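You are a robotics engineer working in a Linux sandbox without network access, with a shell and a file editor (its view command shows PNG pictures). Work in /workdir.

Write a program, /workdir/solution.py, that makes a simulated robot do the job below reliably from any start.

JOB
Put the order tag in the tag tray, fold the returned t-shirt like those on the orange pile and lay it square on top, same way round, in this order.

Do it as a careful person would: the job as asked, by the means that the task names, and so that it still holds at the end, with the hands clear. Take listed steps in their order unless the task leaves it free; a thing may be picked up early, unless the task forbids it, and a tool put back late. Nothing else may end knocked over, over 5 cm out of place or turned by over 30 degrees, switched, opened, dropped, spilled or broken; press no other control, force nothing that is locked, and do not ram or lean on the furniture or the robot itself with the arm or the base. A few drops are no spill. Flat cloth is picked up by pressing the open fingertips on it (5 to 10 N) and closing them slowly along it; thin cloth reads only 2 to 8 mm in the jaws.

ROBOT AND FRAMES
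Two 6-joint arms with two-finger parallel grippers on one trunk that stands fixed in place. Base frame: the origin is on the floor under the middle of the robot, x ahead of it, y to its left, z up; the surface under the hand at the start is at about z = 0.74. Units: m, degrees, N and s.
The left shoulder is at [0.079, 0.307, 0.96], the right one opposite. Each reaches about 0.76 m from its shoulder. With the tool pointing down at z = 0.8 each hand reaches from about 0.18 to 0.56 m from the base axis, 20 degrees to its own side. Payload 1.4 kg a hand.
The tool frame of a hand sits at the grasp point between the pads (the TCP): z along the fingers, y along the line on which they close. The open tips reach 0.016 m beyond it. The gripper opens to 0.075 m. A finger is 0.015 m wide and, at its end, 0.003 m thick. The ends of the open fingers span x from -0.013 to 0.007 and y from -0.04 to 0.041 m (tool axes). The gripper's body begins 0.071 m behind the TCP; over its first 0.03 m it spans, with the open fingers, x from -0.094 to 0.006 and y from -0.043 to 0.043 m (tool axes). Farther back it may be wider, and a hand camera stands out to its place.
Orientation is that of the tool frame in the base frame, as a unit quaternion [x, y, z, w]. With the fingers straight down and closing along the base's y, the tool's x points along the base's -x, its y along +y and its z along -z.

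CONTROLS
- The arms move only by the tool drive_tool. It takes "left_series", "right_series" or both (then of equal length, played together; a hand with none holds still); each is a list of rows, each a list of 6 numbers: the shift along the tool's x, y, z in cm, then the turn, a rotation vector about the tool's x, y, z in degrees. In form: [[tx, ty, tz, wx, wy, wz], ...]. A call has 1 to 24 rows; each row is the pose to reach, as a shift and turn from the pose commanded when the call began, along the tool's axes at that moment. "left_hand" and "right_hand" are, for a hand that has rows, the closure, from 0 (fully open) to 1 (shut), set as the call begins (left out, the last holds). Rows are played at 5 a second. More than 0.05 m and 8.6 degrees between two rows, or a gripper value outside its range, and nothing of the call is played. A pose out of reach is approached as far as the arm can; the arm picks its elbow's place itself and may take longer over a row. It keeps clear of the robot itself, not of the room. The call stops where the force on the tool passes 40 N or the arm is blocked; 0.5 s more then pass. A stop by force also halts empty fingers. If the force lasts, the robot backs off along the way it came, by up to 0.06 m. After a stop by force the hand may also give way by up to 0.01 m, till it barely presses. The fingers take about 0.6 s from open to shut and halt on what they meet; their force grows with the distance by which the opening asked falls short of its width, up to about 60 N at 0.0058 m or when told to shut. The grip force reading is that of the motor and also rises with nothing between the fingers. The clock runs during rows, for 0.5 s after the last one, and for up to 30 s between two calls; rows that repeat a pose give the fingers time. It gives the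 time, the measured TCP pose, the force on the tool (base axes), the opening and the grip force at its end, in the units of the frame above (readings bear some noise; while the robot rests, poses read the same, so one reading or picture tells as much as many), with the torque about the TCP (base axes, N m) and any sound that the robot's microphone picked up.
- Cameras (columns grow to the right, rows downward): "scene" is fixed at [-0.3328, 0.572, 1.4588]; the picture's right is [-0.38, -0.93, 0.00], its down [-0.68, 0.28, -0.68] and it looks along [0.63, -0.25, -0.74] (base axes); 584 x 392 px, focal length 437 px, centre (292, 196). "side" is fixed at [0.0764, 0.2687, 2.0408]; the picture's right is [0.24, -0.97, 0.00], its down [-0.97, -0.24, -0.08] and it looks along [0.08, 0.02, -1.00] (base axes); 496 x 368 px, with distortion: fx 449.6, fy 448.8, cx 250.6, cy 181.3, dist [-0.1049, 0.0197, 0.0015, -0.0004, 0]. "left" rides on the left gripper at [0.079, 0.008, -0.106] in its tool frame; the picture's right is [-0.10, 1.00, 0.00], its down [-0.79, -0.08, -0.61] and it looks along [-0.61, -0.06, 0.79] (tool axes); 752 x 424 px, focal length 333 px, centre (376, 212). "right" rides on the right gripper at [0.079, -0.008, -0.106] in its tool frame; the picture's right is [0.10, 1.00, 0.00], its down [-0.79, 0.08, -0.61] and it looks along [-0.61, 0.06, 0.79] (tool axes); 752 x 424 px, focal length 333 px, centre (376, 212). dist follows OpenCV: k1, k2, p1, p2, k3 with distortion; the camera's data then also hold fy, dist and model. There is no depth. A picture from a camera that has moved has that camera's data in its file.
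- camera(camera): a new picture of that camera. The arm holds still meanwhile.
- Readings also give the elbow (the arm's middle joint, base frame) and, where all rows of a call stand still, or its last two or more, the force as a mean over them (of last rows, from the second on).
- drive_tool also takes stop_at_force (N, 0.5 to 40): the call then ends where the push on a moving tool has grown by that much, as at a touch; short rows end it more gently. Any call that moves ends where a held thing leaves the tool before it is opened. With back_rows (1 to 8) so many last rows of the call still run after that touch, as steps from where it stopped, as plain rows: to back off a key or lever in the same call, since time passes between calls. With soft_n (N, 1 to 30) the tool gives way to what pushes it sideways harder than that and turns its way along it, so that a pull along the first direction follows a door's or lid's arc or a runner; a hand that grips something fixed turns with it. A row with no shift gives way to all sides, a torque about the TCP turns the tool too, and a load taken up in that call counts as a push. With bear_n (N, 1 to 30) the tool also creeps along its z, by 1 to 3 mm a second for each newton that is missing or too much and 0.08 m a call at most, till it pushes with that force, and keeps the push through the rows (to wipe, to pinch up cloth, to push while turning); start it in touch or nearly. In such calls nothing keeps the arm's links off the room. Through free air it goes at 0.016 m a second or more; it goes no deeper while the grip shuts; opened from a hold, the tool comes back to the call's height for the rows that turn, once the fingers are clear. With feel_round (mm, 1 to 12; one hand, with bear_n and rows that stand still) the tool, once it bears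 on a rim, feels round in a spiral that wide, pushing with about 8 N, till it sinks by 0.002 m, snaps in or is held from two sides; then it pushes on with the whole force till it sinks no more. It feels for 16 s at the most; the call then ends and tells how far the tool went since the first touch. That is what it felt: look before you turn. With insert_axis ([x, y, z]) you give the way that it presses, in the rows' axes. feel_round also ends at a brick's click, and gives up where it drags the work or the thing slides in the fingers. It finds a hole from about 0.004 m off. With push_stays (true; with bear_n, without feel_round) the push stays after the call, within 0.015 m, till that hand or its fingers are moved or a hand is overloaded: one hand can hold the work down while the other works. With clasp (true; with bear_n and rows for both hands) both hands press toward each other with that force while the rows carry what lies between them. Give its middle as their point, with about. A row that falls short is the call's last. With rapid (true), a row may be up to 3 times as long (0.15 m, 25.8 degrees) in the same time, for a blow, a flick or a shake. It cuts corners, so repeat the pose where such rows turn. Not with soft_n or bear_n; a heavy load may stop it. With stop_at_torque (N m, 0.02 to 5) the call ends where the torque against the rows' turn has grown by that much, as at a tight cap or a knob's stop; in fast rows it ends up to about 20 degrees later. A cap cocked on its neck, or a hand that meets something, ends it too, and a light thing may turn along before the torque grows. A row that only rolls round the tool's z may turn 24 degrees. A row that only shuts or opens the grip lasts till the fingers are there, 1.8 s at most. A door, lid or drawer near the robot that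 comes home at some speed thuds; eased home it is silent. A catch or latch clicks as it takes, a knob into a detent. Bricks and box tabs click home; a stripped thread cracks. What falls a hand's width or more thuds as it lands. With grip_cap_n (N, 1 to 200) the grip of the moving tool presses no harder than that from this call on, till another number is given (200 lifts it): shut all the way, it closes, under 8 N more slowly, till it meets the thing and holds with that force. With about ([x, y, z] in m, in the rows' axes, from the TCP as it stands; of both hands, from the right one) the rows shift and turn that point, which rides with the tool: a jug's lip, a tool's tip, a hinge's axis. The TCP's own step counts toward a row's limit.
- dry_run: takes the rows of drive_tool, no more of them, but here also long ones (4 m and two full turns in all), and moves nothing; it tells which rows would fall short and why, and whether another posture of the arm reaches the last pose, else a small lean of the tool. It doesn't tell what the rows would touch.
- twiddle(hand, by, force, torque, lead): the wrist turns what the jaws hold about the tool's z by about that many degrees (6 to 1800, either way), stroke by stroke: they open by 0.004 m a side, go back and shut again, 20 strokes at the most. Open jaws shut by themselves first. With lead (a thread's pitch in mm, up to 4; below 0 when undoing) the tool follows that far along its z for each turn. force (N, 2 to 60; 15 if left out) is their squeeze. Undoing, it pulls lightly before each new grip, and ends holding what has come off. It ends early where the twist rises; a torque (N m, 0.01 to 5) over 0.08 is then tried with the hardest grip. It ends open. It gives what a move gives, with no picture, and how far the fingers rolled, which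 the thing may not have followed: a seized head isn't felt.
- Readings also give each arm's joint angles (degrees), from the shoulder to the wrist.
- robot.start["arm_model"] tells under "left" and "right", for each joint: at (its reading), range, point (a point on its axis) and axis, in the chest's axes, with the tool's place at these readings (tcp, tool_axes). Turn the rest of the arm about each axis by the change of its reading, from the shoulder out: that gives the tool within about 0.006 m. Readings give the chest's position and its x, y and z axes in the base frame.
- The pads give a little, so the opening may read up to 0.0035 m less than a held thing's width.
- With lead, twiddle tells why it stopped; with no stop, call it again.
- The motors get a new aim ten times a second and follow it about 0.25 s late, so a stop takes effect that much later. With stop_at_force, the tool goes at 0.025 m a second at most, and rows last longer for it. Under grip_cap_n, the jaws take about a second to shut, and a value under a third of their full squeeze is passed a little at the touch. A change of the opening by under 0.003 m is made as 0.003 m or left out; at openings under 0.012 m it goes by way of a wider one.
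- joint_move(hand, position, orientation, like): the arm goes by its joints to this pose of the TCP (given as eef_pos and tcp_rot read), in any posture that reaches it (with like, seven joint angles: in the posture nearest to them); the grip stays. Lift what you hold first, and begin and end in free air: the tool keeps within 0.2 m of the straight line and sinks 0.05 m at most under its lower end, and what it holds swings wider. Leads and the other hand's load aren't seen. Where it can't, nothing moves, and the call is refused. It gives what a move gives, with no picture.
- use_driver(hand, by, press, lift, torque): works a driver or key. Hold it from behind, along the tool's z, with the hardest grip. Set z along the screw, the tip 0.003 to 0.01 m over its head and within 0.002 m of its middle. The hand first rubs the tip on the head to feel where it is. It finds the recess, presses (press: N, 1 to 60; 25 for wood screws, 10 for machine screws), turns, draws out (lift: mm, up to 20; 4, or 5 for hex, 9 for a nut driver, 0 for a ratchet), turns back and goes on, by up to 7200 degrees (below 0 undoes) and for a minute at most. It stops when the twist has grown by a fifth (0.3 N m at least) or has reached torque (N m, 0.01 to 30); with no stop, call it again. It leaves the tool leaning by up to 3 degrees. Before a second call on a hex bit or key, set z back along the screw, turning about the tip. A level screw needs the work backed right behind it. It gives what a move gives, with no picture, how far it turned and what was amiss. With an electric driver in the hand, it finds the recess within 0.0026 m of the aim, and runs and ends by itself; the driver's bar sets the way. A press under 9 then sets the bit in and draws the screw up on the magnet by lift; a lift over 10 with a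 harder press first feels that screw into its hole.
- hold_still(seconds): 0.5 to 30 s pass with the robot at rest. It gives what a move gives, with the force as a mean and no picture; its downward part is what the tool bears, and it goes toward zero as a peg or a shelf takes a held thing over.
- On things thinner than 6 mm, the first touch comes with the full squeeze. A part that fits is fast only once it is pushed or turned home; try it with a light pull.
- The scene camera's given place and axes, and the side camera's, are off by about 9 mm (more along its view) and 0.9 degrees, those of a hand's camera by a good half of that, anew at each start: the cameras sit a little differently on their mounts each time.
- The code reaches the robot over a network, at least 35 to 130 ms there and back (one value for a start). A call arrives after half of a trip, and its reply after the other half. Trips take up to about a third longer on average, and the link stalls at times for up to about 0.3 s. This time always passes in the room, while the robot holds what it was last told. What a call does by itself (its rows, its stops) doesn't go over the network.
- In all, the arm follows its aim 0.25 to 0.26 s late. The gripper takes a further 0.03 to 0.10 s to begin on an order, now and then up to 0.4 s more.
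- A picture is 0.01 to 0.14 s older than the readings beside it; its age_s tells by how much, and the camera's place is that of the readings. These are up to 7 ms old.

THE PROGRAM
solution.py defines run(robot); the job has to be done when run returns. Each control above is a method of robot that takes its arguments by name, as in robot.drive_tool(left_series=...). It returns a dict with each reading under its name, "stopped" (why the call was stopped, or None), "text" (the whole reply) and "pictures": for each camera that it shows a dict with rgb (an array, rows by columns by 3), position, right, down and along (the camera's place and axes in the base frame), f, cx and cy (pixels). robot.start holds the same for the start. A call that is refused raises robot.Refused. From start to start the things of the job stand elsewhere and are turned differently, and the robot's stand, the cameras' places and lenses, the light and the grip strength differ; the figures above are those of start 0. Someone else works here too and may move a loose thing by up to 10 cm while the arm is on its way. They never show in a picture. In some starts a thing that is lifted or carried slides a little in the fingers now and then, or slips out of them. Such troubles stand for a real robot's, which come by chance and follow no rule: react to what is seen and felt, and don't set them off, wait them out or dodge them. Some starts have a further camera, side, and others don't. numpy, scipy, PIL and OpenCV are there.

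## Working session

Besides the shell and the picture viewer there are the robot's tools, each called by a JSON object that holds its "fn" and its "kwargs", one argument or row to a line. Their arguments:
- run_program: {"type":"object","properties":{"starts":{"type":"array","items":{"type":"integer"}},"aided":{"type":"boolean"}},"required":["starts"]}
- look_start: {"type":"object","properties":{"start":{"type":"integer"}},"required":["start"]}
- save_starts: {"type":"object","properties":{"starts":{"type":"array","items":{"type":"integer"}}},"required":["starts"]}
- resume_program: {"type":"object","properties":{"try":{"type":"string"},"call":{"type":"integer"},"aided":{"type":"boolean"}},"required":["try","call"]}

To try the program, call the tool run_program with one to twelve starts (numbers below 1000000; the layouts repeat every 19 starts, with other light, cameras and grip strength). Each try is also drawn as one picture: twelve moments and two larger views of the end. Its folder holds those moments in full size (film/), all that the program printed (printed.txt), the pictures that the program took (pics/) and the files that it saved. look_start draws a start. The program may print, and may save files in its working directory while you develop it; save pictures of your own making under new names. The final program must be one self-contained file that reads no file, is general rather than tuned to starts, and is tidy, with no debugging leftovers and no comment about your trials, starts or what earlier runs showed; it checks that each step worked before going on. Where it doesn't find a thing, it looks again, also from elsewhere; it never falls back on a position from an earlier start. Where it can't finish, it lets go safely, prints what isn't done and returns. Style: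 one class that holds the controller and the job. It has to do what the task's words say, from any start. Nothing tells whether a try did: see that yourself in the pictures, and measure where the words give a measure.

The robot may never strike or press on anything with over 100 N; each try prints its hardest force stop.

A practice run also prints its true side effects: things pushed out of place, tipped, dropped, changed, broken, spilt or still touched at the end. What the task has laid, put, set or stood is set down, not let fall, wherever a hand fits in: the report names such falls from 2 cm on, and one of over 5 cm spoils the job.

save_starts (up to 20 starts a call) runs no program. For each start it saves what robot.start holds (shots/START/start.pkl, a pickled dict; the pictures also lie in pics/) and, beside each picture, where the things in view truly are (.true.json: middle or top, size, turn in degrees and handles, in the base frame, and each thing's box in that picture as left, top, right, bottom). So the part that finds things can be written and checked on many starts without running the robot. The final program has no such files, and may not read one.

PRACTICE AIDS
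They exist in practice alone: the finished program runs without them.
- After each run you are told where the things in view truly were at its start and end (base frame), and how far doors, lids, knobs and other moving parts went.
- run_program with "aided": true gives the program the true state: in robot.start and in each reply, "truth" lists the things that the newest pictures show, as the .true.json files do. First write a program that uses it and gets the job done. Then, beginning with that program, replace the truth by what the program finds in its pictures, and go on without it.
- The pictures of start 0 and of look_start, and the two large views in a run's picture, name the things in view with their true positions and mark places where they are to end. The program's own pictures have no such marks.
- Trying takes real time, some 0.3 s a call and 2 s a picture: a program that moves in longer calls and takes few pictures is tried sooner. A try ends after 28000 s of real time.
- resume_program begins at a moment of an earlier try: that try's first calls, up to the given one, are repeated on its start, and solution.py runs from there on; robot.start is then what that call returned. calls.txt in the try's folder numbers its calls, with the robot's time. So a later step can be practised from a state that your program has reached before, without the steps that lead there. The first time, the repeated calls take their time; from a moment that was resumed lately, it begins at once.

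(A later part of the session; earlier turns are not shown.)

```bash
cd /workdir; cat src/b_seeing.py src/c_tag.py
```

```text
    # -------------------------------------------------------------------- seeing

    @staticmethod
    def classify(rgb):
        """What each pixel shows, going by its hue against the table's, and its redness."""
        image = cv2.GaussianBlur(rgb.astype(np.float32), (0, 0), 1.0) + 4
        red, blue = np.log(image[..., 0] / image[..., 1]), np.log(image[..., 2] / image[..., 1])
        teal = (red < -0.14) & (np.abs(blue) < 0.15) & (image[..., 1] > 50)
        table_red, table_blue, table_green = (
            [np.median(channel[teal]) for channel in (red, blue, image[..., 1])] if teal.sum() > 500
            else (-0.23, -0.02, 110))
        red, blue = red - table_red - 0.23, blue - table_blue - 0.02
        labels = np.full(red.shape, OTHER, np.uint8)
        labels[(red < -0.125) & (np.abs(blue) < 0.2) & (image[..., 1] > 30)] = TABLE
        labels[(blue > 0.15) & (red < 0)] = TRAY
        labels[(red > 0.09) & (blue < -0.1)] = CLOTH
        bright = image[..., 1] > 1.08 * table_green
        labels[(red > 0) & (red < 0.24) & (blue < -0.1) & bright] = PRINT
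        labels[(blue < -0.33) & (red > -0.15) & (red < 0.16) & (image[..., 1] > 0.85 * table_green)] = TAG
        return labels, red

    def shoot(self, camera):
        """A new picture with what is needed to place its camera."""
        picture = self.call('camera', camera=camera)['pictures'][camera]
        labels, red = self.classify(picture['rgb'])
        return {'camera': camera, 'labels': labels, 'red': red, 'rgb': picture['rgb'],
                'focal': np.array([picture['f'], picture.get('fy') or picture['f']]),
                'centre': np.array([picture['cx'], picture['cy']]), 'dist': picture.get('dist'),
                'position': np.array(picture['position']),
                'axes': np.array([picture['right'], picture['down'], picture['along']]),
                'tool': self.read_pose(camera) if camera in HANDS else None}

    def eye(self, view, errors=None):
        """The true position and axes of a picture's camera."""
        errors = self.errors[view['camera']] if errors is None else errors
        turn = Rotation.from_rotvec(errors[:3], degrees=True).as_matrix()
        if view['tool'] is None:
            return view['position'] + errors[3:6], view['axes'] @ turn.T
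        read, read_axes = view['tool']
        position, axes = self.chain(view['camera'], self.joints_for(view['camera'], read, read_axes) + errors[6:])[2]
        return (position + axes @ (read_axes.T @ (view['position'] - read) + errors[3:6]),
                view['axes'] @ (axes @ turn @ read_axes.T).T)

    def pixels_of(self, view, points):
        """Where points appear in a picture; far outside it if they lie behind the camera."""
        position, axes = self.eye(view)
        local = (np.asarray(points) - position) @ axes.T
        flat = local[..., :2] / np.maximum(local[..., 2:], 1e-3)
        if view['dist'] is not None:
            k1, k2, p1, p2, k3 = view['dist']
            x, y = flat[..., 0], flat[..., 1]
            square = np.minimum(x * x + y * y, 1.5)
            gain = 1 + square * (k1 + square * (k2 + square * k3))
            flat = np.stack([x * gain + 2 * p1 * x * y + p2 * (square + 2 * x * x),
                             y * gain + p1 * (square + 2 * y * y) + 2 * p2 * x * y], -1)
        return np.clip(flat * view['focal'] + view['centre'], -5000, 5000)

    @staticmethod
    def rays_of(view, pixels):
        """Pixels as undistorted rays in the camera's axes."""
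        flat = (np.asarray(pixels, float).reshape(-1, 2) - view['centre']) / view['focal']
        if view['dist'] is not None and len(flat):
            flat = cv2.undistortPoints(flat[:, None], np.eye(3), np.array(view['dist'], float))[:, 0]
        return np.c_[flat, np.ones(len(flat))]

    def on_plane(self, view, rays, height):
        """Where rays meet the level plane at a height above the table."""
        position, axes = self.eye(view)
        rays = rays @ axes
        return position[:2] + rays[:, :2] * (TABLE_Z + height - position[2]) / np.minimum(rays[:, 2:], -0.02)

    def sample(self, view, image, grid, height, border=0):
        """An image of a view, read at a grid of places in a level plane."""
        pixels = self.pixels_of(view, np.dstack([grid, np.full(grid.shape[:2], TABLE_Z + height)])).astype(np.float32)
        mode = cv2.INTER_NEAREST if image.dtype == np.uint8 else cv2.INTER_LINEAR
        return cv2.remap(image, pixels, None, mode, borderValue=border)

    @staticmethod
    def grid(low, high, step):
        return np.dstack(np.meshgrid(np.arange(low[0], high[0], step), np.arange(low[1], high[1], step), indexing='ij'))

    @staticmethod
    def morph(mask, operation, size):
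        kernel = cv2.getStructuringElement(cv2.MORPH_ELLIPSE, (size, size))
        return cv2.morphologyEx(mask.astype(np.uint8), operation, kernel) > 0

    @staticmethod
    def outlines(mask):
        contours = cv2.findContours(mask.astype(np.uint8), cv2.RETR_EXTERNAL, cv2.CHAIN_APPROX_NONE)[0]
        return [contour[:, 0] for contour in contours]

    @staticmethod
    def thinned(points, count):
        return points[::max(1, int(np.ceil(len(points) / count)))]

    def solid(self, thing, place):
        """Points round the foot and the top of a thing that stands at a place."""
        (length, width, height), radius = self.sizes[thing], CORNER_RADIUS[thing]
        rim = self.direction(np.arange(15, 360, 30)).T
        rim = self.to_base(place, np.sign(rim) * (np.array([length, width]) / 2 - radius) + 1.035 * radius * rim)
        return np.vstack([np.c_[rim, np.full(len(rim), TABLE_Z + rise)] for rise in (0, height)])

    def blobs(self, view, thing):
        """Patches of a thing's colour on the table: their middles, areas and edges against the table."""
        labels = view['labels']
        mask = labels == COLOUR[thing]
        if thing == 'pile':
            mask |= (labels == PRINT) & self.morph(mask, cv2.MORPH_DILATE, 7)
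        backdrop = (labels == TABLE) | ((labels == TRAY) & (thing == 'tag'))
        backdrop = self.morph(self.morph(backdrop, cv2.MORPH_OPEN, 3), cv2.MORPH_DILATE, 9)
        backdrop[:3], backdrop[-3:], backdrop[:, :3], backdrop[:, -3:] = False, False, False, False
        found = []
        for outline in self.outlines(self.morph(mask, cv2.MORPH_CLOSE, 5)):
            edge = outline[backdrop[outline[:, 1], outline[:, 0]]]
            if len(edge) < max(15, 0.25 * len(outline)):
                continue
            plan = self.on_plane(view, self.rays_of(view, outline), self.sizes[thing][2] / 2)
            middle = (plan.min(axis=0) + plan.max(axis=0)) / 2
            area = cv2.contourArea(cv2.convexHull(plan.astype(np.float32))) / np.prod(self.sizes[thing][:2])
            if self.outside(self.table, middle) < 0.02 and 0.25 < area < 4:
                found.append({'middle': middle, 'whole': len(edge) / len(outline), 'plan': plan,
                              'rays': self.rays_of(view, self.thinned(edge, 50)),
                              'sun': self.sun_in(view, outline, self.sizes[thing][2]) if thing == 'pile' else None})
        return found

    def sun_in(self, view, outline, height):
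        """The ray to the print's disc, if it shows whole within an outline."""
        for patch in self.outlines(self.morph(view['labels'] == PRINT, cv2.MORPH_OPEN, 3)):
            if len(patch) < 12 or cv2.pointPolygonTest(outline, patch.mean(axis=0), False) < 0:
                continue
            rays = self.rays_of(view, patch)
            plan = self.on_plane(view, rays, height).astype(np.float32)
            area, radius = cv2.contourArea(plan), cv2.minEnclosingCircle(plan * 1000)[1] / 1000
            if 0.02 < radius < 0.034 and area > 0.66 * np.pi * radius ** 2:
                return rays.mean(axis=0)
        return None

    def read_print(self, views, guess, height):
        """The place and turn of the print on a folded shirt, both being roughly known; or None."""
        disc, found = self.grid((-0.07, -0.07), (0.07, 0.07), 0.0015), []
        ring = np.abs(np.linalg.norm(disc, axis=-1) - 0.051) < 0.019
        for view in views:
            rim = guess[:2] + 0.06 * self.direction(np.arange(0, 360, 30)).T
            outline = self.pixels_of(view, [self.point(spot, height) for spot in rim]).astype(np.float32)
            ray = self.sun_in(view, outline, height) if view['tool'] else None
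            if ray is not None:
                sun = (*self.on_plane(view, ray[None], height)[0], guess[2])
                rays = disc[ring & (self.sample(view, view['labels'], self.to_base(sun, disc), height) == PRINT)]
                phase = np.exp(1j * SUN_RAYS * np.arctan2(rays[:, 1], rays[:, 0])).sum() / max(len(rays), 400)
                if abs(phase) > 0.4:
                    found.append([*sun[:2], guess[2] + np.degrees(np.angle(-phase)) / SUN_RAYS])
        return np.median(found, axis=0) if found else None

    def shape_misfit(self, view, eye, thing, place, blob):
        """How many pixels a patch's edge, and the print in it, lie from where a thing at a place has them."""
        local = (self.solid(thing, place) - eye[0]) @ eye[1].T
        flat = local[:, :2] / np.maximum(local[:, 2:], 0.02)
        hull = flat[cv2.convexHull(flat.astype(np.float32), returnPoints=False)[:, 0]]
        normals = (np.roll(hull, -1, axis=0) - hull) @ [[0, -1], [1, 0]]
        normals /= np.linalg.norm(normals, axis=1, keepdims=True) + 1e-12
        misses = (blob['rays'][:, :2] @ normals.T - (hull * normals).sum(axis=1)).max(axis=1) * view['focal'][0] + 0.5
        if blob['sun'] is None:
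            return misses
        sun = eye[1] @ (self.point(self.to_base(place, self.sun[:2]), self.sizes[thing][2]) - eye[0])
        return np.r_[misses, np.tile((blob['sun'][:2] - sun[:2] / max(sun[2], 0.02)) * view['focal'], 20)]

    def table_rim(self, view):
        """Rays along the borders of the table's colour that no thing of the job makes."""
        labels = view['labels']
        keep = ~self.morph(self.morph((labels == TRAY) | (labels == TAG) | (view['red'] > 0.3), cv2.MORPH_OPEN, 3),
                           cv2.MORPH_DILATE, 15)
        keep[:4], keep[-4:], keep[:, :4], keep[:, -4:] = False, False, False, False
        rim = [outline for outline in self.outlines(self.morph(labels == TABLE, cv2.MORPH_OPEN, 5)) if len(outline) > 150]
        rim = np.vstack(rim + [np.zeros((0, 2), int)])
        rays = self.rays_of(view, rim[keep[rim[:, 1], rim[:, 0]]])
        return self.thinned(rays[np.abs(self.rim_misfit(view, self.eye(view), self.table, rays)) < 30], 150)

    def rim_misfit(self, view, eye, table, rays):
        """How many pixels the rays pass from the nearest edge of the table."""
        corners = self.to_base(table, np.array([[1, 1], [1, -1], [-1, -1], [-1, 1]]) * np.array(table[3:5]) / 2)
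        corners = (np.c_[corners, np.full(4, TABLE_Z)] - eye[0]) @ eye[1].T
        lines = np.cross(corners, np.roll(corners, -1, axis=0))
        misses = rays @ (lines / np.linalg.norm(lines[:, :2], axis=1, keepdims=True)).T * view['focal'][0] + 0.5
        return misses[np.arange(len(rays)), np.abs(misses).argmin(axis=1)]

    @staticmethod
    def adjust(start, spread, terms, scales):
        """Robust least squares. Terms are (indices, function of those values, weight); spread is the prior's."""
        values = np.array(start, float)
        for scale in scales:
            normal, slope = np.diag(spread ** -2.0), (values - start) / spread ** 2
            for indices, misfit, weight in terms:
                residual = misfit(values[indices])
                nudges = np.diag(1e-3 * spread[indices])
                jacobian = np.stack([(misfit(values[indices] + nudge) - residual) / nudge.sum() for nudge in nudges], 1)
                jacobian[np.abs(jacobian * spread[indices]).max(axis=1) > 1000] = 0
                weights = weight / (1 + (residual / scale) ** 2) ** 2
                normal[np.ix_(indices, indices)] += jacobian.T @ (weights[:, None] * jacobian)
                slope[indices] += jacobian.T @ (weights * residual)
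            values -= np.linalg.solve(normal, slope)
        return values

    def find_table(self, views):
        """The rectangle that holds the most of the table's colour and the least else."""
        grid = self.grid((-0.6, -1.3), (1.4, 1.3), 0.01)
        seen = np.array([self.sample(view, view['labels'], grid, 0, 255) for view in views])
        score = np.clip((seen == TABLE).sum(axis=0) - 0.6 * (seen == OTHER).sum(axis=0), -1, 1)
        points, score = grid[score != 0], score[score != 0]
        best = (0, None)
        for turn in np.arange(-45.0, 45.0):
            cells = np.round(self.to_local((0, 0, turn), points) * 100).astype(int) + 200
            limits = np.array([[0, 400], [0, 400]])
            for axis in (0, 1, 0, 1):
                within = (cells[:, 1 - axis] >= limits[1 - axis, 0]) & (cells[:, 1 - axis] <= limits[1 - axis, 1])
                gains = score[within] if limits.max() < 400 else np.maximum(score[within], 0) - 0.1
                total = np.cumsum(np.bincount(cells[within, axis], gains, 400))
                end = (total - np.minimum.accumulate(total)).argmax()
                limits[axis] = end - total[end::-1].argmin() + 1, end
            gain = total[end] - total[:end + 1].min()
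            if gain > best[0]:
                best = gain, (*self.to_base((0, 0, turn), limits.mean(axis=1) / 100 - 2), turn,
                              *(np.diff(limits)[:, 0] + 1) / 100)
        if best[0] < 1000:
            raise RuntimeError('the table is not to be seen')
        self.table = np.array(best[1])

    def wall(self):
        """A box for the wall at the table's right end, with a margin for the forearm."""
        turn = self.table[2] + 90 * (self.table[4] > self.table[3])
        left = self.direction(turn) * np.sign(self.direction(turn)[1])
        return (*(self.table[:2] - (max(self.table[3:]) / 2 + 0.47) * left), turn, 1.0, 4.0, 0.0, 3.0)

    def sightings(self, views, thing, near, within=0.09):
        """For each view that shows it, the patch of a thing that is near a place."""
        found = []
        for view in views:
            blobs = [blob for blob in self.blobs(view, thing) if np.linalg.norm(blob['middle'] - near[:2]) < within]
            if blobs:
                found.append((view, max(blobs, key=lambda blob: len(blob['plan']))))
        return found

    def locate(self, views, thing, tolerance=1.5):
        """Find a thing where its shape best explains the pictures; whether it was found."""
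        middles = []
        for blob in sorted((blob for view in views for blob in self.blobs(view, thing)), key=lambda blob: -blob['whole']):
            if all(np.linalg.norm(blob['middle'] - middle) > 0.07 for middle in middles):
                middles.append(blob['middle'])
        best = (0, None)
        for middle in middles[:4]:
            terms = [(np.arange(3), lambda place, view=view, eye=self.eye(view), blob=blob:
                      self.shape_misfit(view, eye, thing, place, blob), 1.0)
                     for view, blob in self.sightings(views, thing, middle)]
            for turn in range(0, 360 if thing == 'pile' else 180, 45):
                place = self.adjust([*middle, turn], np.array([0.05, 0.05, 60]), terms,
                                    np.geomspace(40, 2 * tolerance, 9))
                support = np.concatenate([1 / (1 + (misfit(place) / tolerance) ** 2) for _, misfit, _ in terms])
                if support.sum() > 15 and support.sum() * support.mean() > best[0]:
                    best = support.sum() * support.mean(), place
        if best[1] is not None:
            self.places[thing] = best[1]
        return best[1] is not None

    def calibrate(self, views):
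        """Fit the joints' offsets, the cameras' mounts, the table and the things to all pictures at once."""
        names = [*self.errors, *self.places, 'table']
        blocks = [*(np.zeros(12) for _ in self.errors), *self.places.values(), self.table]
        spreads = ([[0.5] * 3 + [0.005] * 3 + [2.0] * 6 if name in HANDS else [0.9] * 3 + [0.01] * 3 + [1.0] * 6
                    for name in self.errors] + [[0.04, 0.04, 20]] * len(self.places) + [[0.04, 0.04, 4, 0.06, 0.06]])
        index = dict(zip(names, np.split(np.arange(sum(map(len, blocks))), np.cumsum([len(b) for b in blocks]))))
        terms = []
        for view in views:
            rays = self.table_rim(view)
            if len(rays):
                terms.append((np.r_[index[view['camera']], index['table']], lambda values, view=view, rays=rays:
                              self.rim_misfit(view, self.eye(view, values[:12]), values[12:], rays), 0.03))
        for thing, place in self.places.items():
            for view, blob in self.sightings(views, thing, place):
                terms.append((np.r_[index[view['camera']], index[thing]],
                              lambda values, view=view, thing=thing, blob=blob: self.shape_misfit(
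                                  view, self.eye(view, values[:12]), thing, values[12:], blob),
                              0.03 if thing == 'pile' else 0.08))
        values = self.adjust(np.concatenate(blocks), np.concatenate(spreads), terms, np.geomspace(40, 2.5, 14))
        self.errors = {name: values[index[name]] for name in self.errors}
        self.places = {thing: values[index[thing]] for thing in self.places}
        self.table = values[index['table']]

    def lookout(self, hand, target, swing=0.0, distance=0.3, height=0.3, roll=0.0):
        """A pose from which a hand's camera sees a place on the table past the fingers."""
        limits = (-62, 115) if hand == 'left' else (-115, 62)
        azimuth, far = np.clip(self.azimuth(hand, target) + swing, *limits), self.radius(hand, target)
        for radius in np.arange(np.clip(far - distance, np.clip(far - 0.12, 0.17, 0.23), 0.4), 0.16, -0.03):
            tilt = self.bearing((height, far - radius)) - self.bearing((height, distance))
            pose = self.raised(hand, azimuth, radius, height, roll, max(tilt, 0))
            if pose:
                return pose
        return self.rest_pose(hand)

    def peek(self, hand, pose):
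        self.travel(hand, pose, 0.18, opening=0.0)
        return self.shoot(hand)

    def survey(self):
        """Look all round, find the table, the tray, the tag and the pile, and calibrate on them."""
        self.move({hand: [self.rest_pose(hand)] for hand in HANDS}, opening=0.0)
        views = [self.shoot(camera) for camera in (*self.fixed_cameras, *HANDS)]
        for hand, side in zip(HANDS, (1, -1)):
            views += [self.peek(hand, self.raised(hand, side * azimuth, 0.2, 0.3)) for azimuth in (70, 5, -45)]
            self.rest([hand])
        self.find_table(views)
        self.fixtures = [*ROBOT_PARTS, self.wall()]
        for thing in ('tray', 'tag'):
            self.locate(views, thing, 8)
        self.calibrate(views)
        self.locate(views, 'pile', 4)
        for hand in HANDS:
            targets = sorted([place[:2] for place in self.places.values()] + [np.array(self.table[:2])],
                             key=lambda target: self.azimuth(hand, target))
            for target, roll in zip(targets, itertools.cycle((35, -35))):
                if self.radius(hand, target) < 0.85:
                    views.append(self.peek(hand, self.lookout(hand, target, -roll / 2, 0.08, 0.19, roll)))
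                    views.append(self.peek(hand, self.lookout(hand, target, roll / 4, 0.25, 0.36, -roll / 2)))
            self.rest([hand])
        for tolerance in (5, 2):
            for thing in SIZES:
                self.locate(views, thing, tolerance)
            self.calibrate(views)
        self.fixtures = [*ROBOT_PARTS, self.wall()]
        return views

    def nearer_hand(self, place):
        return min(HANDS, key=lambda hand: self.radius(hand, place[:2]))

    def look_for(self, thing):
        """Find a thing afresh, where it was last seen or else all round; the pictures that show it."""
        if thing in self.places:
            place = self.places[thing]
            hand = self.nearer_hand(place)
            views = [self.peek(hand, self.lookout(hand, place, swing, 0.14, 0.26, -2 * swing)) for swing in (-10, 10)]
            if self.locate(views, thing):
                return views
        views = []
        for hand, side in zip(HANDS, (1, -1)):
            views += [self.peek(hand, self.raised(hand, side * azimuth, radius, 0.3))
                      for azimuth, radius in ((-50, 0.2), (-20, 0.33), (10, 0.2), (40, 0.33), (80, 0.2))]
            self.rest([hand])
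        views += [self.shoot(camera) for camera in self.fixed_cameras]
        if not self.locate(views, thing):
            raise RuntimeError(f'the {thing} is not to be seen')
        return views

    # ------------------------------------------------------------------- the tag

    def grip_width(self, hand):
        return self.reading[hand + '_grip_width']

    def correct(self, hand, pose):
        """A pose shifted to make up for how far the hand now trails its command."""
        miss = self.aimed(hand)[0] - self.actual(hand)[0]
        return pose[0] + np.clip(miss, -0.008, 0.008), pose[1]

    def tag_grasp(self, hands):
        """The hand and pose that take the tag most squarely, across its width if possible."""
        tag, options = self.places['tag'], []
        for hand, quarter in itertools.product(hands, range(4)):
            heading = tag[2] + 90 * quarter
            pose = self.level_stance(hand, self.point(tag, 0.02), [heading])
            if pose is None:
                continue
            fingers = tag[:2] + np.outer([-0.042, 0.042], self.direction(heading + 90))
            cramped = max(0, 0.012 - min(self.outside(box, fingers).min() for box in self.obstacles()))
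            cost = (self.angle_between(pose[1], self.attitude(heading)) + 40 * (quarter % 2) + 5000 * cramped
                    + 0.1 * abs(self.wrap(heading - self.azimuth(hand, tag)))
                    + 500 * max(0, self.radius(hand, self.places['tray'][:2]) - 0.55))
            options.append((cost, hand, pose))
        if not options:
            raise RuntimeError('the tag is out of reach')
        return min(options, key=lambda option: option[0])[1:]

    def pick_tag(self):
        """The hand that now holds the tag, or None."""
        hand = self.tag_grasp(HANDS)[0]
        for _ in range(4):
            before = self.places['tag']
            position, axes = self.tag_grasp([hand])[1]
            self.travel(hand, self.lean(hand, position + 0.06 * UP, axes), 0.1, FULL_OPENING, 0.235)
            if not self.locate([self.shoot(hand)], 'tag'):
                return None
            after = self.places['tag']
            if np.linalg.norm(after[:2] - before[:2]) < 0.012 and abs(self.wrap(after[2] - before[2], 180)) < 8:
                break
        position = self.point(self.places['tag'], 0.02)
        self.move({hand: [(position + 0.035 * UP, axes)]}, 0.1)
        if self.move({hand: [self.correct(hand, (position, axes))]}, 0.08):
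            self.set_jaws([hand], 0.0, grip_cap_n=25)
        self.holding[hand] = 0.03 < self.grip_width(hand) < 0.068
        if self.holding[hand]:
            return hand
        self.set_jaws([hand], FULL_OPENING)
        return None

    def tray_stance(self, hand, grasp):
        """A pose that sets the tag down in the tray, leaning as nearly as possible as in the grasp."""
        tray, options = self.places['tray'], []
        inward = -self.direction(self.azimuth(hand, tray))
        for shift, turn in itertools.product((0.0, 0.018), range(-90, 91, 15)):
            axes = self.turn(2, self.azimuth(hand, tray) + turn - self.bearing(grasp[:, 1]) + 90) @ grasp
            pose = self.lean(hand, self.point(tray[:2] + shift * inward, 0.026), axes)
            if pose is not None:
                lean = self.angle_between(axes, pose[1])
                options.append((lean + 100 * shift + 0.02 * abs(turn),
                                (pose[0] + 0.02 * np.sin(np.radians(lean)) * UP, pose[1])))
        if not options:
            raise RuntimeError('the tray is out of reach')
        return min(options, key=lambda option: option[0])[1]

    def carry_tag(self, hand):
        grasp, width = self.aimed(hand)[1], self.grip_width(hand)
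        for _ in range(4):
            before = self.places['tray']
            position, axes = self.tray_stance(hand, grasp)
            above = self.lean(hand, self.point(position, 0.075), axes)
            if not self.move({hand: self.way_over(hand, above, 0.075)}, 0.15) or self.grip_width(hand) < 0.02:
                break
            if not self.locate([self.shoot(camera) for camera in (hand, *self.fixed_cameras)], 'tray'):
                self.places['tray'] = before
            if np.linalg.norm(self.places['tray'][:2] - before[:2]) < 0.015:
                self.move({hand: [self.correct(hand, (position, axes))]}, 0.08)
                break
        self.holding[hand] = False
        self.set_jaws([hand], min(FULL_OPENING, width + 0.014))
        position, axes = self.aimed(hand)
        self.move({hand: [self.lean(hand, self.point(position, 0.1), axes)]}, 0.15)

    def put_tag_in_tray(self):
        for _ in range(6):
            self.look_for('tray')
            self.look_for('tag')
            if self.outside(self.box_of('tray'), self.places['tag']) < -0.02:
                return
            hand = self.pick_tag()
            if hand:
                self.carry_tag(hand)
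                self.places['tag'] = self.places['tray']
        raise RuntimeError('the tag is not in the tray')
```

```bash
cd /workdir; sed -n 1,290p src/d_cloth.py
```

```text
    # -------------------------------------------------------- seeing the t-shirt

    def clearance(self, points, things=('tray', 'pile')):
        """How far points are from things."""
        return np.minimum.reduce([np.ones(np.shape(points)[:-1]), *(self.outside(box, points) for box in self.obstacles(things))])

    def room(self, points, things=('tray', 'pile')):
        """How far points are from the table's edge and from things."""
        return np.minimum(-self.outside(self.table, points), self.clearance(points, things))

    def chart(self, views, height=0.005):
        """The t-shirt from above: cells that some picture shows as cloth and none as table."""
        grid = self.grid((-0.1, -0.9), (1.0, 0.8), CELL)
        seen = []
        for view in views:
            labels = view['labels'].copy()
            for thing in ('tray', 'pile'):
                corners = self.solid(thing, self.places[thing])
                corners[:, :2] += 0.12 * (corners[:, :2] - self.places[thing][:2])
                pixels = self.pixels_of(view, corners)
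                if np.abs(pixels).max() < 5000:
                    hidden = cv2.fillConvexPoly(np.zeros_like(labels), cv2.convexHull(pixels.astype(np.int32)), 1)
                    labels[(hidden > 0) & (labels != TABLE)] = OTHER
            seen.append(self.sample(view, labels, grid, height))
        seen = np.array(seen)
        votes, bare = ((seen == CLOTH) | (seen == PRINT)).sum(axis=0), seen == TABLE
        # A view that alone shows much table where the others show cloth is misplaced.
        strays = (bare & (bare.sum(axis=0) == 1) & (votes >= 3)).sum(axis=(1, 2)) * CELL ** 2
        trusted = (strays < 0.003) | (strays < strays.max())
        cloth = (votes > 0) & ~bare[trusted].any(axis=0)
        cloth = self.morph(cloth & (self.outside(self.table, grid) < 0.002), cv2.MORPH_OPEN, 3)
        outlines = self.outlines(self.morph(cloth, cv2.MORPH_CLOSE, 5))
        if not outlines or max(map(cv2.contourArea, outlines)) * CELL ** 2 < 0.003:
            return None
        outline = max(outlines, key=cv2.contourArea)
        mask = cv2.fillPoly(np.zeros(cloth.shape, np.uint8), [outline], 1) > 0
        printed = self.morph(mask, cv2.MORPH_ERODE, 3) & ((seen == PRINT).sum(axis=0) > 0.5 * (seen == CLOTH).sum(axis=0))
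        return {'grid': grid, 'mask': mask, 'points': grid[mask], 'print': grid[printed], 'views': views,
                'outline': grid[outline[:, 1], outline[:, 0]], 'middle': grid[mask].mean(axis=0),
                'area': mask.sum() * CELL ** 2, 'height': height}

    def watch(self, middle, height=0.005):
        """Look at the t-shirt, thought to lie round a place, from several sides."""
        for attempt in range(3):
            views = []
            for hand in HANDS:
                if self.radius(hand, middle) < 0.75 or attempt:
                    for swing, distance in ((-12, 0.36), (12, 0.2)) if hand == 'left' else ((12, 0.36), (-12, 0.2)):
                        views.append(self.peek(hand, self.lookout(hand, middle, swing * (1 + 2 * attempt), distance)))
                self.rest([hand])
            shirt = self.chart(views + [self.shoot(camera) for camera in self.fixed_cameras], height)
            if shirt and (attempt or np.linalg.norm(shirt['middle'] - middle) < 0.2):
                return shirt
            middle = shirt['middle'] if shirt else middle
        raise RuntimeError('the t-shirt is not to be seen')

    @staticmethod
    def tip(shirt, spot):
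        """A point of the outline, with the way into the cloth and the share of cloth round it."""
        near = shirt['points'][np.linalg.norm(shirt['points'] - spot, axis=1) < 0.04]
        inward = near.mean(axis=0) - spot
        return {'at': spot, 'inward': inward / np.linalg.norm(inward), 'cover': len(near) * CELL ** 2 / (np.pi * 0.04 ** 2)}

    def tips(self, shirt):
        """The corners of the outline, sharpest first."""
        found = []
        for tip in sorted((self.tip(shirt, spot) for spot in shirt['outline'][::2]), key=lambda tip: tip['cover']):
            if tip['cover'] < 0.4 and all(np.linalg.norm(tip['at'] - other['at']) > 0.06 for other in found):
                found.append(tip)
        return found

    def edge_near(self, shirt, spot):
        """The point of the cloth's edge that is nearest to a spot, and the way into the cloth there."""
        outline = shirt['outline']
        index = np.linalg.norm(outline - spot, axis=1).argmin()
        piece = outline[np.arange(index - 6, index + 7) % len(outline)]
        middle = piece.mean(axis=0)
        along, inward = np.linalg.svd(piece - middle)[2]
        near = shirt['points'][np.linalg.norm(shirt['points'] - middle, axis=1) < 0.02]
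        return middle + along * (along @ (outline[index] - middle)), inward * np.sign(inward @ (near.mean(axis=0) - middle))

    @staticmethod
    def beyond(polygon, points):
        """How far points lie outside a polygon; negative within it."""
        edges = np.roll(polygon, -1, axis=0) - polygon
        spans = np.asarray(points)[..., None, :] - polygon
        shares = np.clip((spans * edges).sum(axis=-1) / (edges ** 2).sum(axis=-1), 0, 1)
        distances = np.linalg.norm(spans - shares[..., None] * edges, axis=-1).min(axis=-1)
        angles = np.degrees(np.arctan2(spans[..., 1], spans[..., 0]))
        winding = ShirtFolder.wrap(np.roll(angles, -1, axis=-1) - angles).sum(axis=-1)
        return np.where(np.abs(winding) > 180, -distances, distances)

    def fit(self, shirt, polygon, place):
        """The place (x, y, turn), near a given one, at which a pattern's outline best agrees with the cloth's."""
        outline = self.thinned(shirt['outline'], 250)
        terms = [(np.arange(3), lambda place: 1000 * self.beyond(polygon, self.to_local(place, outline)), 0.05)]
        return self.adjust(place, np.array([0.02, 0.02, 5]), terms, np.geomspace(15, 5, 6))

    @staticmethod
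    def sun_on(shirt):
        """Where the print is, if most of it shows; else None."""
        return np.median(shirt['print'], axis=0) if len(shirt['print']) * CELL ** 2 > 0.002 else None

    def recognise(self, shirt):
        """The place of the hem's middle and the way to the collar, for cloth that lies more or less open."""
        step, centre = 4 * CELL, np.array([0.21, 0.0])
        window = self.grid((-0.4, -0.4), (0.405, 0.405), step) + centre
        body = self.beyond(BODY, window) / step
        whole = np.minimum(self.beyond(SHIRT, window) / step, body)
        # Cloth counts for a place within the pattern and against it outside, most of all near the hem's edges.
        worth = np.select([whole > 0, body > 0, window[..., 0] > 0.25], [np.maximum(0.5 - 0.8 * whole, -2), 0.6, 0.7], 1.0)
        worth = (worth - 2 * body * np.exp(-body ** 2 / 4) * (window[..., 0] < 0.18)).astype(np.float32)
        cloth = cv2.resize(shirt['mask'].astype(np.float32), None, fx=0.25, fy=0.25, interpolation=cv2.INTER_AREA)
        spots, sun = shirt['grid'][0, 0] + step * (self.grid((0, 0), cloth.shape, 1) + 0.375), self.sun_on(shirt)
        best = (-np.inf, None)
        for turn in range(0, 360, 6):
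            turned = cv2.warpAffine(worth, cv2.getRotationMatrix2D((40, 40), turn, 1), worth.shape,
                                    borderMode=cv2.BORDER_REPLICATE)
            score = cv2.filter2D(cloth, -1, turned, borderType=cv2.BORDER_CONSTANT)
            if sun is not None:
                misses = np.linalg.norm(spots + self.to_base((0, 0, turn), SHIRT_SUN - centre) - sun, axis=-1)
                score = score + 150 / (1 + (misses / 0.03) ** 2)
            if score.max() > best[0]:
                best = score.max(), np.r_[self.to_base((*spots.reshape(-1, 2)[score.argmax()], turn), -centre), turn]
        return best[1]

    def corners(self, shirt, place):
        """The tips that stand for the hem's ends and the sleeves, in turn round the cloth, each with a cost for doubt."""
        local, found = self.to_local(place, shirt['outline']), []
        for side, part in ((-1, 'hem'), (-1, 'sleeve'), (1, 'sleeve'), (1, 'hem')):
            corner, outward, slack = ((0.0, 0.155), (-1.0, 1.0), 0.025) if part == 'hem' else ((0.31, 0.21), (0.3, 1.0), 0.045)
            index = (local * [1, side] @ outward).argmax()
            doubt = max(0.0, np.linalg.norm(local[index] * [1, side] - corner) / slack - 1)
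            found.append({**self.tip(shirt, shirt['outline'][index]), 'part': part, 'doubt': 0.6 * doubt})
        return found

    def realign(self, hand, shirt, spot):
        """How far from its charted place a hand's camera, close by, sees the cloth's edge round a spot."""
        view = self.shoot(hand)
        table = self.morph(self.morph(view['labels'] == TABLE, cv2.MORPH_OPEN, 3), cv2.MORPH_DILATE, 11)
        edge = np.vstack(self.outlines(self.morph(view['labels'] == CLOTH, cv2.MORPH_OPEN, 5)) + [np.zeros((0, 2), int)])
        points = self.on_plane(view, self.rays_of(view, edge[table[edge[:, 1], edge[:, 0]]]), shirt['height'])
        points = self.thinned(points[np.linalg.norm(points - spot, axis=1) < 0.1], 80)
        if len(points) < 20:
            return np.zeros(2)
        outline = shirt['outline'][::3]
        terms = [(np.arange(2), lambda shift: 1000 * self.beyond(outline, points - shift), 2 / len(points))]
        return self.adjust(np.zeros(2), np.full(2, 0.004), terms, np.geomspace(25, 5, 6))

    # ------------------------------------------------------------ handling cloth

    def reach_margin(self, hand, points):
        """Roughly how far within a hand's reach points at the table's height lie."""
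        radius = self.radius(hand, points)
        return np.minimum.reduce([PINCH_REACH - radius, radius - 0.18,
                                  self.outside(MOUNTING_PLATE, points) - 0.075 - 0.35 * np.maximum(radius - 0.45, 0)])

    def pinch_margin(self, hand, points):
        return np.minimum.reduce([self.reach_margin(hand, points), -self.outside(self.table, points) - 0.01,
                                  self.clearance(points) - 0.045])

    def pinch_choices(self, hand, spot, heading):
        """All poses with level fingertips at a spot, best first, each with a cost for leaning and for its heading."""
        if self.room(spot, ['pile']) < 0.008 or self.clearance(spot, ['tray']) < 0.04:
            return []
        azimuth, choices = self.azimuth(hand, spot), []
        for swing, tilt in itertools.product(range(-105, 106, 15), range(-28, 45, 8)):
            axes = self.attitude(azimuth + swing, tilt)
            pose = self.point(spot, 0) - FINGER_TIP * axes[:, 2], axes
            if all(self.reaches(hand, pose[0] + rise * UP, axes) for rise in (-0.004, 0.04)):
                choices.append((abs(self.wrap(azimuth + swing - heading, 180)) + abs(tilt) + 0.1 * abs(swing), pose))
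        return sorted(choices, key=lambda choice: choice[0])

    def best_ways(self, choices):
        """Of each hand's ways, given with their costs, the cheapest that leave the arms room; or None."""
        if not all(choices.values()):
            return None
        if len(choices) == 1:
            return {hand: min(choice, key=lambda option: option[0])[1] for hand, choice in choices.items()}
        left, right = (np.array([[self.balls(hand, pose) for pose in way] for _, way in choices[hand]]) for hand in HANDS)
        gaps = np.array([(np.linalg.norm(balls[:, :, None, :3] - right[:, :, None, :, :3], axis=-1)
                          - balls[:, :, None, 3] - right[:, :, None, :, 3]).min(axis=(1, 2, 3)) for balls in left])
        costs = np.add.outer(*([cost for cost, _ in choices[hand]] for hand in HANDS))
        best = np.unravel_index((costs - 4000 * np.minimum(gaps, 0.04) + 1e4 * (gaps < ARMS_GAP)).argmin(), gaps.shape)
        return {hand: choices[hand][index][1] for hand, index in zip(HANDS, best)} if gaps[best] >= ARMS_GAP else None

    def holding_at(self, hand, tip, axes):
        """The pose with the fingertips at a point that differs least from these axes, or None."""
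        for twist in (0, -12, 12, -24, 24, -36, 36, -50, 50):
            pose = tip - FINGER_TIP * axes[:, 2], self.turn(2, twist) @ axes
            for _ in range(2):
                pose = pose and self.lean(hand, tip - FINGER_TIP * pose[1][:, 2], pose[1])
            if pose:
                return pose
        return None

    def plan_hold(self, tips, turns, heading):
        """Ways that pinch at each hand's first point and lead the tips through the others, turned as asked; or None."""
        choices = {}
        for hand, points in tips.items():
            choices[hand] = []
            for cost, first in self.pinch_choices(hand, points[0][:2], heading)[:40]:
                way, strain = [first], []
                for tip, turn in zip(points[1:], turns[1:]):
                    way.append(self.holding_at(hand, tip, turn @ first[1]))
                    if way[-1] is None or self.angle_between(way[-1][1], way[-2][1]) > 75:
                        break
                    strain.append(self.angle_between(way[-1][1], turn @ first[1]))
                else:
                    choices[hand].append((cost + np.mean(strain) + strain[-1], way))
        return self.best_ways(choices)

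    def shifted(self, hand, pose, shift):
        """A pose moved by a level shift, and leaned if it then has to."""
        return self.lean(hand, pose[0] + np.r_[shift, 0], pose[1]) or pose

    def hover(self, poses, opening):
        """Take empty hands to poses near each other, one after the other; whether they got there."""
        if len(poses) == 1:
            self.travel(*next(iter(poses.items())), 0.1, opening)
            return True
        second, height = max(itertools.product(HANDS, (0.06, 0.1, 0.16)), key=lambda option: self.gap_on_way(
            option[0], self.way_over(option[0], poses[option[0]], option[1]), poses[self.other(option[0])]))
        self.travel(self.other(second), poses[self.other(second)], 0.1, opening)
        return self.move({second: self.way_over(second, poses[second], height)}, 0.4, opening)

    def close_on_cloth(self, aims, force):
        """Come down on the cloth, bear on it and shut the fingers."""
        self.move({hand: [(position + 0.014 * UP, axes)] for hand, (position, axes) in aims.items()}, 0.12)
        self.move({hand: [self.correct(hand, (position + 0.005 * UP, axes))] for hand, (position, axes) in aims.items()}, 0.1)
        self.holding.update(dict.fromkeys(aims, True))
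        light = list(aims)
        for _ in range(4):
            self.move({hand: [self.aimed(hand)] * 3 for hand in light}, bear_n=force)
            light = [hand for hand in light if self.reading[hand + '_wrist_force'][2] < 4]
            if not light:
                break
        self.set_jaws(aims, 0.0, bear_n=force, grip_cap_n=60)

    def pinch(self, poses, shirt, opening=0.04, tries=3):
        """Pinch the cloth at a pose for each hand; the corrections of the aims, or None if one got none."""
        if not self.hover({hand: self.lean(hand, position + 0.05 * UP, axes) for hand, (position, axes) in poses.items()}, opening):
            return None
        shifts = {hand: self.realign(hand, shirt, position[:2]) for hand, (position, _) in poses.items()}
        if max(map(np.linalg.norm, shifts.values())) > 0.035:
            return None
        for attempt in range(tries):
            aims = {}
            for hand, (position, axes) in poses.items():
                inward = shirt['middle'] - position[:2]
                # Leaning fingers slide forward as they bear down, so they start a little short.
                aims[hand] = self.shifted(hand, (position, axes), shifts[hand] - 0.018 * axes[:2, 2]
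                                          + 0.005 * attempt * inward / np.linalg.norm(inward))
            self.close_on_cloth(aims, 6 + attempt)
            poses = {hand: pose for hand, pose in poses.items() if not self.has_cloth(hand)}
            if not poses:
                return shifts
            self.move({hand: [(aims[hand][0] + 0.025 * UP, aims[hand][1])] for hand in poses}, 0.12)
            self.set_jaws(poses, opening + 0.008 * (attempt + 1))
        return None

    def has_cloth(self, hand):
        return self.grip_width(hand) > 0.0008

    def let_go(self, hands, stroke=None, opening=0.025):
        """Open the fingers, stroke the pinched end flat if asked to, and draw them up till they shut on nothing."""
        self.set_jaws(hands, opening)
        if stroke:
            self.move(stroke, 0.1)
        self.holding.update(dict.fromkeys(hands, False))
        low = {hand: self.aimed(hand) for hand in hands}
        for attempt in range(1, 4):
            self.raise_hands(low, 0.07)
            self.set_jaws(low, 0.0)
            low = {hand: pose for hand, pose in low.items() if self.has_cloth(hand)}
            if not low:
                return
            self.move({hand: [pose] for hand, pose in low.items()}, 0.1)
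            self.set_jaws(low, 0.05)
            self.move({hand: [self.lean(hand, position - 0.03 * attempt * axes[:, 2], axes) or (position, axes)]
                       for hand, (position, axes) in low.items()}, 0.1)
        self.raise_hands(low, 0.07)

    def set_down(self):
        """Lower whatever the hands hold, hanging cloth on a free part of the table, and let go."""
        full = [hand for hand in HANDS if self.holding[hand] and self.has_cloth(hand)]
        hands = [hand for hand in full if self.aimed(hand)[0][2] > TABLE_Z + 0.16]
        for _ in range(3):
            if hands and self.arms_gap({hand: self.aimed(hand) for hand in HANDS}) < 0.04:
```

```bash
cd /workdir; sed -n 291,541p src/d_cloth.py
```

```text
                self.step_apart()
        if len(hands) == 2:
            width = np.clip(self.hands_apart(), 0.22, 0.3)
            self.lay_out(width, self.plan_lay(width, 0.2, 0.12), 0.2)
        elif hands:
            hand = hands[0]
            self.let_go([self.other(hand)])
            self.rest([self.other(hand)])
            self.trail(hand, [])
        else:
            for hand in full:
                position, axes = self.aimed(hand)
                self.move({hand: [(self.point(position, min(position[2] - TABLE_Z, 0.025)), axes)]}, 0.1, stop_at_force=10)
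        if any(self.holding.values()):
            self.let_go([hand for hand in HANDS if self.holding[hand]], opening=0.06)

    def pair(self, middle, facing, width, height):
        """Poses of both hands side by side, on a line across the direction that they face."""
        poses = {}
        for hand, side in zip(HANDS, (0.5, -0.5)):
            spot = np.asarray(middle) + side * width * self.direction(facing + 90)
            roll = np.clip(0.7 * self.wrap(facing - self.azimuth(hand, spot)), -50, 50)
            poses[hand] = self.stance(hand, self.point(spot, height), roll)
        return poses

    def move_pair(self, steps, **options):
        poses = [pose for pose in (self.pair(*step) for step in steps) if all(pose.values())]
        return bool(poses) and self.move({hand: [pose[hand] for pose in poses] for hand in HANDS}, **options)

    # ----------------------------------------------------------------- spreading

    def hands_apart(self):
        return np.linalg.norm(self.actual('left')[0] - self.actual('right')[0])

    def hanging_place(self):
        """Where the hands hold the cloth up: ahead of the robot, well over the table."""
        spots = np.c_[np.full(41, 0.44), np.linspace(-0.2, 0.2, 41)]
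        return spots[(np.minimum(self.room(spots), 0.16) - 0.1 * np.abs(spots[:, 1])).argmax()]

    def plan_lift(self, poses, centre):
        """Waypoints that raise two pinches and turn them square to the robot without the arms' meeting; or None."""
        left, right = (poses[hand][0][:2] for hand in HANDS)
        middle, facing = (left + right) / 2, self.wrap(self.bearing(left - right) - 90)
        width, high, best = max(0.22, np.linalg.norm(left - right) - 0.02), self.hanging_place(), (ARMS_GAP, None)
        for turns, heights in (((0.8, 0.45), (0.22, 0.38)), ((0.6, 0.25), (0.14, 0.3)), ((0.55, 0.1), (0.07, 0.15))):
            steps = [self.pair((middle + centre) / 2, turns[0] * facing, width, heights[0]),
                     self.pair((centre + high) / 2, turns[1] * facing, width, heights[1]),
                     self.pair(high, 0.0, width, HANG_HEIGHT)]
            ways = {hand: [(position, axes), self.lean(hand, position + 0.04 * UP, axes),
                           *(step[hand] for step in steps if all(step.values()))] for hand, (position, axes) in poses.items()}
            gap = all(steps[-1].values()) and min(self.least_gap(ways), 0.04)
            if gap > best[0]:
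                best = gap, {hand: way[1:] for hand, way in ways.items()}
        return best[1]

    def lift_and_stretch(self, ways):
        """Raise both pinches, part them till the cloth is taut and shake it; the taut width, or None if it slipped."""
        high, width = self.hanging_place(), np.linalg.norm(ways['left'][-1][0] - ways['right'][-1][0])
        if not self.move(ways):
            return None
        while width - self.hands_apart() < 0.015:
            width += 0.035
            if width > 0.6 or not self.move_pair([(high, 0.0, width, HANG_HEIGHT)]):
                return None
        width = self.hands_apart() - 0.012
        shaken = self.move_pair([(high, 0.0, width, HANG_HEIGHT - dip) for dip in (0, 0.09, 0, 0.09, 0, 0)], speed=0.6)
        return width if shaken and all(map(self.has_cloth, HANDS)) else None

    def best_lay(self, facings, rate):
        """The best rating of a lay and its end (x, y, facing); rate gets a function from the lay's frame to the base's."""
        ends = self.grid((0.1, -0.5), (0.72, 0.5), 0.01).reshape(-1, 2)
        scores = np.array([rate(lambda ahead, across: ends + self.to_base((0, 0, facing), (ahead, across)), facing)
                           - 1e-4 * abs(facing) for facing in facings])
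        facing, end = np.unravel_index(scores.argmax(), scores.shape)
        return scores.max(), np.array([*ends[end], facings[facing]])

    def plan_lay(self, width, depth, margin=0.02, hem=None):
        """Where the hands end that lay cloth ahead of them, or behind them, so that its far tips can be pinched next;
        or the hem's ends, if the hem hangs from a hand."""
        def rate(at, facing):
            room = np.minimum.reduce([self.room(at(ahead, across)) for ahead in np.linspace(0, depth, 5)
                                      for across in np.linspace(-1, 1, 7) * (0.02 + (width + ahead / depth * (0.33 - width)) / 2)])
            ends = {hand: at(0, side * width / 2) for hand, side in SIDES.items()}
            inside = np.minimum(*(-self.outside(self.table, end) - margin for end in ends.values()))
            reach = np.minimum.reduce([part for hand, side in SIDES.items() for part in (
                self.reach_margin(hand, ends[hand]) + 0.02 * (depth < 0),
                HIGH_REACH - self.radius(hand, at(depth, side * width / 2)))])
            if hem is None:
                wanted = [(hand, depth - 0.02, side * 0.135) for hand, side in SIDES.items()]
            else:
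                across = SIDES[hem] * (width / 2 - 0.01)
                wanted = [(hem, max(depth - 0.04, 0), across), (self.other(hem), min(depth + 0.04, 0), across)]
            onward = np.minimum(*(self.pinch_margin(hand, at(ahead, across)) for hand, ahead, across in wanted))
            return (np.minimum(room, 0.03) + np.minimum(inside, 0.0) + 4 * np.minimum(reach, 0.0)
                    + 0.5 * np.minimum(onward, 0.04) + 2 * np.minimum(onward, 0.0) + 5e-4 * SIDES.get(hem, 0) * facing)
        return self.best_lay(np.arange(-30.0, 31.0, 5.0), rate)[1]

    def plan_final_lay(self, things=('tray', 'pile')):
        """A rating of the best lay for folding, by the hem and with the collar towards the robot, and its end."""
        def rate(at, _):
            def least(measure, alongs, acrosses):
                return np.minimum.reduce([measure(at(-along, across)) for along in alongs for across in acrosses])

            def inside(points):
                return -self.outside(self.table, points)

            def within(reach, along, across):
                return np.minimum(*(reach - self.radius(hand, at(-along, side * across)) for hand, side in SIDES.items()))

            def clear(points):
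                return self.clearance(points, things)
            body = least(clear, np.linspace(-0.02, 0.38, 6), np.linspace(-0.157, 0.157, 5)) - 0.045
            sleeves = (0.23, 0.31), (-0.22, 0.22)
            lying = np.minimum(least(inside, (0, 0.38), (-0.09, 0.09)) - 0.015, least(inside, (0.32,), (0,)) - 0.07)
            near = least(lambda points: self.outside(MOUNTING_PLATE, points) - 0.05, (0.41,), (-0.075, 0.075))
            # The hands have to reach the hem's ends, the end of the half fold, and the pile before the fold.
            far = np.minimum(within(PINCH_REACH, 0.005, 0.146), within(0.667, -0.015, 0.06))
            needs = np.minimum(far + 0.025, 0) + np.minimum(within(0.545, 0.445, 0.08), 0) + np.minimum(near, 0)
            return (2 * needs + np.minimum(body, 0) + np.minimum(lying, 0) + 0.15 * np.minimum(far, 0.03)
                    + 0.3 * np.minimum(least(clear, *sleeves) - 0.02, 0) + 0.15 * np.minimum(least(inside, *sleeves) - 0.02, 0)
                    + 0.1 * np.minimum(np.minimum(near, lying), 0.04))
        return self.best_lay(np.arange(-45.0, 46.0, 5.0), rate)

    @staticmethod
    def descent(run, length):
        """Distances from the end and heights by which a hand lays down cloth that hangs from it."""
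        return [(run, length + 0.02), *np.linspace((run - 0.012, min(run, length) - 0.01), (0.025, 0.028), 6), (0.0, 0.02)]

    def lay_out(self, width, end, depth):
        """Lay the hanging cloth so that it ends ahead of the hands by a depth, or behind them if that is negative."""
        way, length = np.sign(depth) * self.direction(end[2]), abs(depth)
        run = max([run for run in np.arange(0.1, length + 0.02, 0.01)
                   if all(pose for height in (length + 0.02, HANG_HEIGHT - 0.04)
                          for pose in self.pair(end[:2] + (run + 0.01) * way, end[2], width, height).values())], default=0.1)
        if not self.move_pair([(end[:2] + run * way, end[2], width, HANG_HEIGHT - 0.04)], speed=0.15):
            return False
        self.call('hold_still', seconds=1.0)
        if not self.move_pair([(end[:2] + along * way, end[2], width, height) for along, height in self.descent(run, length)],
                              speed=0.18):
            return False
        self.let_go(HANDS, {hand: [self.shifted(hand, self.aimed(hand), -0.025 * way)] for hand in HANDS})
        return True

    def holds(self, shirt, place, tried):
        """Ways to hold the t-shirt by two tips, most promising first: the tips, the kind of hold and how to lay it."""
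        options = [(5 - 3 * min(np.linalg.norm(left['at'] - right['at']), 0.3) + left['cover'] + right['cover'],
                    (left, right), 'any') for left, right in itertools.permutations(self.tips(shirt), 2)]
        corners = self.corners(shirt, place) if shirt['area'] > HEAP_AREA else []
        face_up = self.sun_on(shirt) is not None
        for index, step in itertools.product(range(len(corners)), (1, -1)):
            left, right = corners[index], corners[(index + step) % 4]
            # Taken clockwise, the side that lies on top hangs towards the robot.
            kind = left['part'], right['part'], (step == -1) != face_up
            lays = max(LAYS_LEFT.get(kind, 2.6), 1.6 * face_up)
            again = 2 * (tried[-1:] == [(kind, face_up)]) + 0.15 * tried.count((kind, face_up))
            options.append((lays + again + left['doubt'] + right['doubt'], (left, right), kind))
        ranked = []
        for cost, (left, right), kind in options:
            across = self.wrap(self.bearing(left['at'] - right['at']) - 90)
            if abs(across) < 115 and np.linalg.norm(left['at'] - right['at']) > 0.16:
                ranked.append((cost + 0.3 * (across / 90) ** 2 + 0.15 * self.chance.random(), (left, right), across, kind))
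        return [option[1:] for option in sorted(ranked, key=lambda option: option[0])]

    def plan_grasp(self, shirt, place, tried):
        """The best hold that the hands can take: its kind, the poses for pinching and the way up; or None."""
        insets = (0.022, 0.034, 0.046) if self.sun_on(shirt) is None else (0.022, 0.034, 0.046, 0.06, 0.075)
        for tips, across, kind in self.holds(shirt, place, tried):
            choices = {}
            for hand, tip in zip(HANDS, tips):
                spots = (tip['at'] + inset * tip['inward'] for inset in insets)
                choices[hand] = next(filter(None, (self.pinch_choices(hand, spot, 0.5 * across) for spot in spots)), [])
            ways = self.best_ways({hand: [(cost, [pose]) for cost, pose in choice] for hand, choice in choices.items()})
            poses = ways and {hand: way[0] for hand, way in ways.items()}
            lift = poses and self.plan_lift(poses, shirt['middle'])
            if lift:
                return kind, poses, lift
        return None

    def trail(self, hand, way):
        """Lead the hand that holds the cloth along a way, then lay the cloth in a line where both can take its ends."""
        middles = self.grid((0.15, -0.5), (0.65, 0.5), 0.02).reshape(-1, 2)
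        best = (-np.inf, None)
        for angle in np.arange(20.0, 161.0, 10.0):
            half = 0.2 * self.direction(angle)
            room = np.minimum.reduce([self.room(middles + share * half) for share in np.linspace(-1, 1, 9)]) - 0.08
            reach = np.minimum(self.pinch_margin('left', middles + half), self.pinch_margin('right', middles - half))
            score = np.minimum(room, 0.05) + 2 * np.minimum(reach, 0.08) - 1e-4 * abs(angle - 90) - 0.05 * np.abs(middles[:, 1])
            if score.max() > best[0]:
                best = score.max(), (middles[score.argmax()] - half, middles[score.argmax()] + half)
        start, end = best[1] if hand == 'left' else best[1][::-1]
        way = [*way, (start, 0.52), *((end + share * (start - end), 0.025 + 0.45 * share ** 0.9) for share in np.linspace(1, 0, 7))]
        self.move({hand: [pose for pose in (self.stance(hand, self.point(*step)) for step in way) if pose]})
        self.let_go([hand])

    def fetch(self, shirt):
        """Lift the t-shirt with one hand, by a tip if one can be had, and lay it before both."""
        tips = [tip['at'] + 0.022 * tip['inward'] for tip in self.tips(shirt)]
        for spot in [*self.chance.permutation(tips), *self.chance.permutation(shirt['points'])[:100]]:
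            hand = self.nearer_hand(spot)
            choices = self.pinch_margin(hand, spot) > 0 and self.pinch_choices(hand, spot, self.azimuth(hand, spot))
            if choices:
                if self.pinch({hand: choices[0][1]}, shirt):
                    self.trail(hand, [(spot, 0.07), ((spot + shirt['middle']) / 2, 0.25), (shirt['middle'], 0.45)])
                return
        raise RuntimeError('the t-shirt is out of reach')

    def lies_flat(self, shirt, place, tolerance):
        """Whether the t-shirt lies face down with its collar towards the robot and its body spread out."""
        local = self.to_local(place, shirt['outline'])
        body = (local[:, 0] < 0.2) | (np.abs(local[:, 1]) < 0.1)
        pattern = self.grid((0, -0.24), (0.44, 0.24), 0.01)
        on_table = np.mean(self.outside(self.table, self.to_base(place, pattern[self.beyond(SHIRT, pattern) < 0])) < 0)
        return (np.percentile(np.abs(self.beyond(SHIRT, local[body])), 90) < tolerance
                and shirt['area'] > (0.15 - 1.6 * tolerance) * on_table
                and abs(self.wrap(place[2])) > 120 and len(shirt['print']) * CELL ** 2 < 0.0008)

    def shake_out(self, shirt, place, tried):
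        """Lift the t-shirt and lay it again, more open than it was; whether that was the lay for folding."""
        grasp = self.plan_grasp(shirt, place, tried)
        if grasp is None:
            self.fetch(shirt)
            return False
        kind, poses, lift = grasp
        tried.append((kind, self.sun_on(shirt) is not None))
        width = self.pinch(poses, shirt) and self.lift_and_stretch(lift)
        if not width:
            return False
        if kind == ('hem', 'hem', True) and width < 0.335:
            return self.lay_out(width, self.plan_final_lay()[1], -0.42)
        if kind != 'any' and kind[0] != kind[1] and 0.3 < width < 0.42:
            # Held by a side, it is laid face up, so that the hem's ends then come into the proper hands.
            depth = 0.34 if kind[2] else -0.34
            self.lay_out(width, self.plan_lay(width, depth, hem=HANDS[kind.index('hem')]), depth)
        else:
            depth, margin = (0.33, 0.02) if shirt['area'] > HEAP_AREA else (0.25, 0.1)
            width = min(width, LAY_WIDTH)
            self.lay_out(width, self.plan_lay(width, depth, margin), depth)
        return False

    def spread(self, shirt):
        """Lay the t-shirt flat, face down, with its collar towards the robot; its chart and its place."""
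        tried, place = [], self.recognise(shirt)
        for tolerance in np.linspace(0.009, 0.022, MOST_LAYS):
            final = self.shake_out(shirt, place, tried)
            if any(self.holding.values()):
                self.set_down()
            shirt = self.watch(self.hanging_place())
            place = self.recognise(shirt)
            if final and self.lies_flat(shirt, self.fit(shirt, SHIRT, place), tolerance):
                return shirt, self.fit(shirt, SHIRT, place)
        raise RuntimeError('the t-shirt is not spread out')
```

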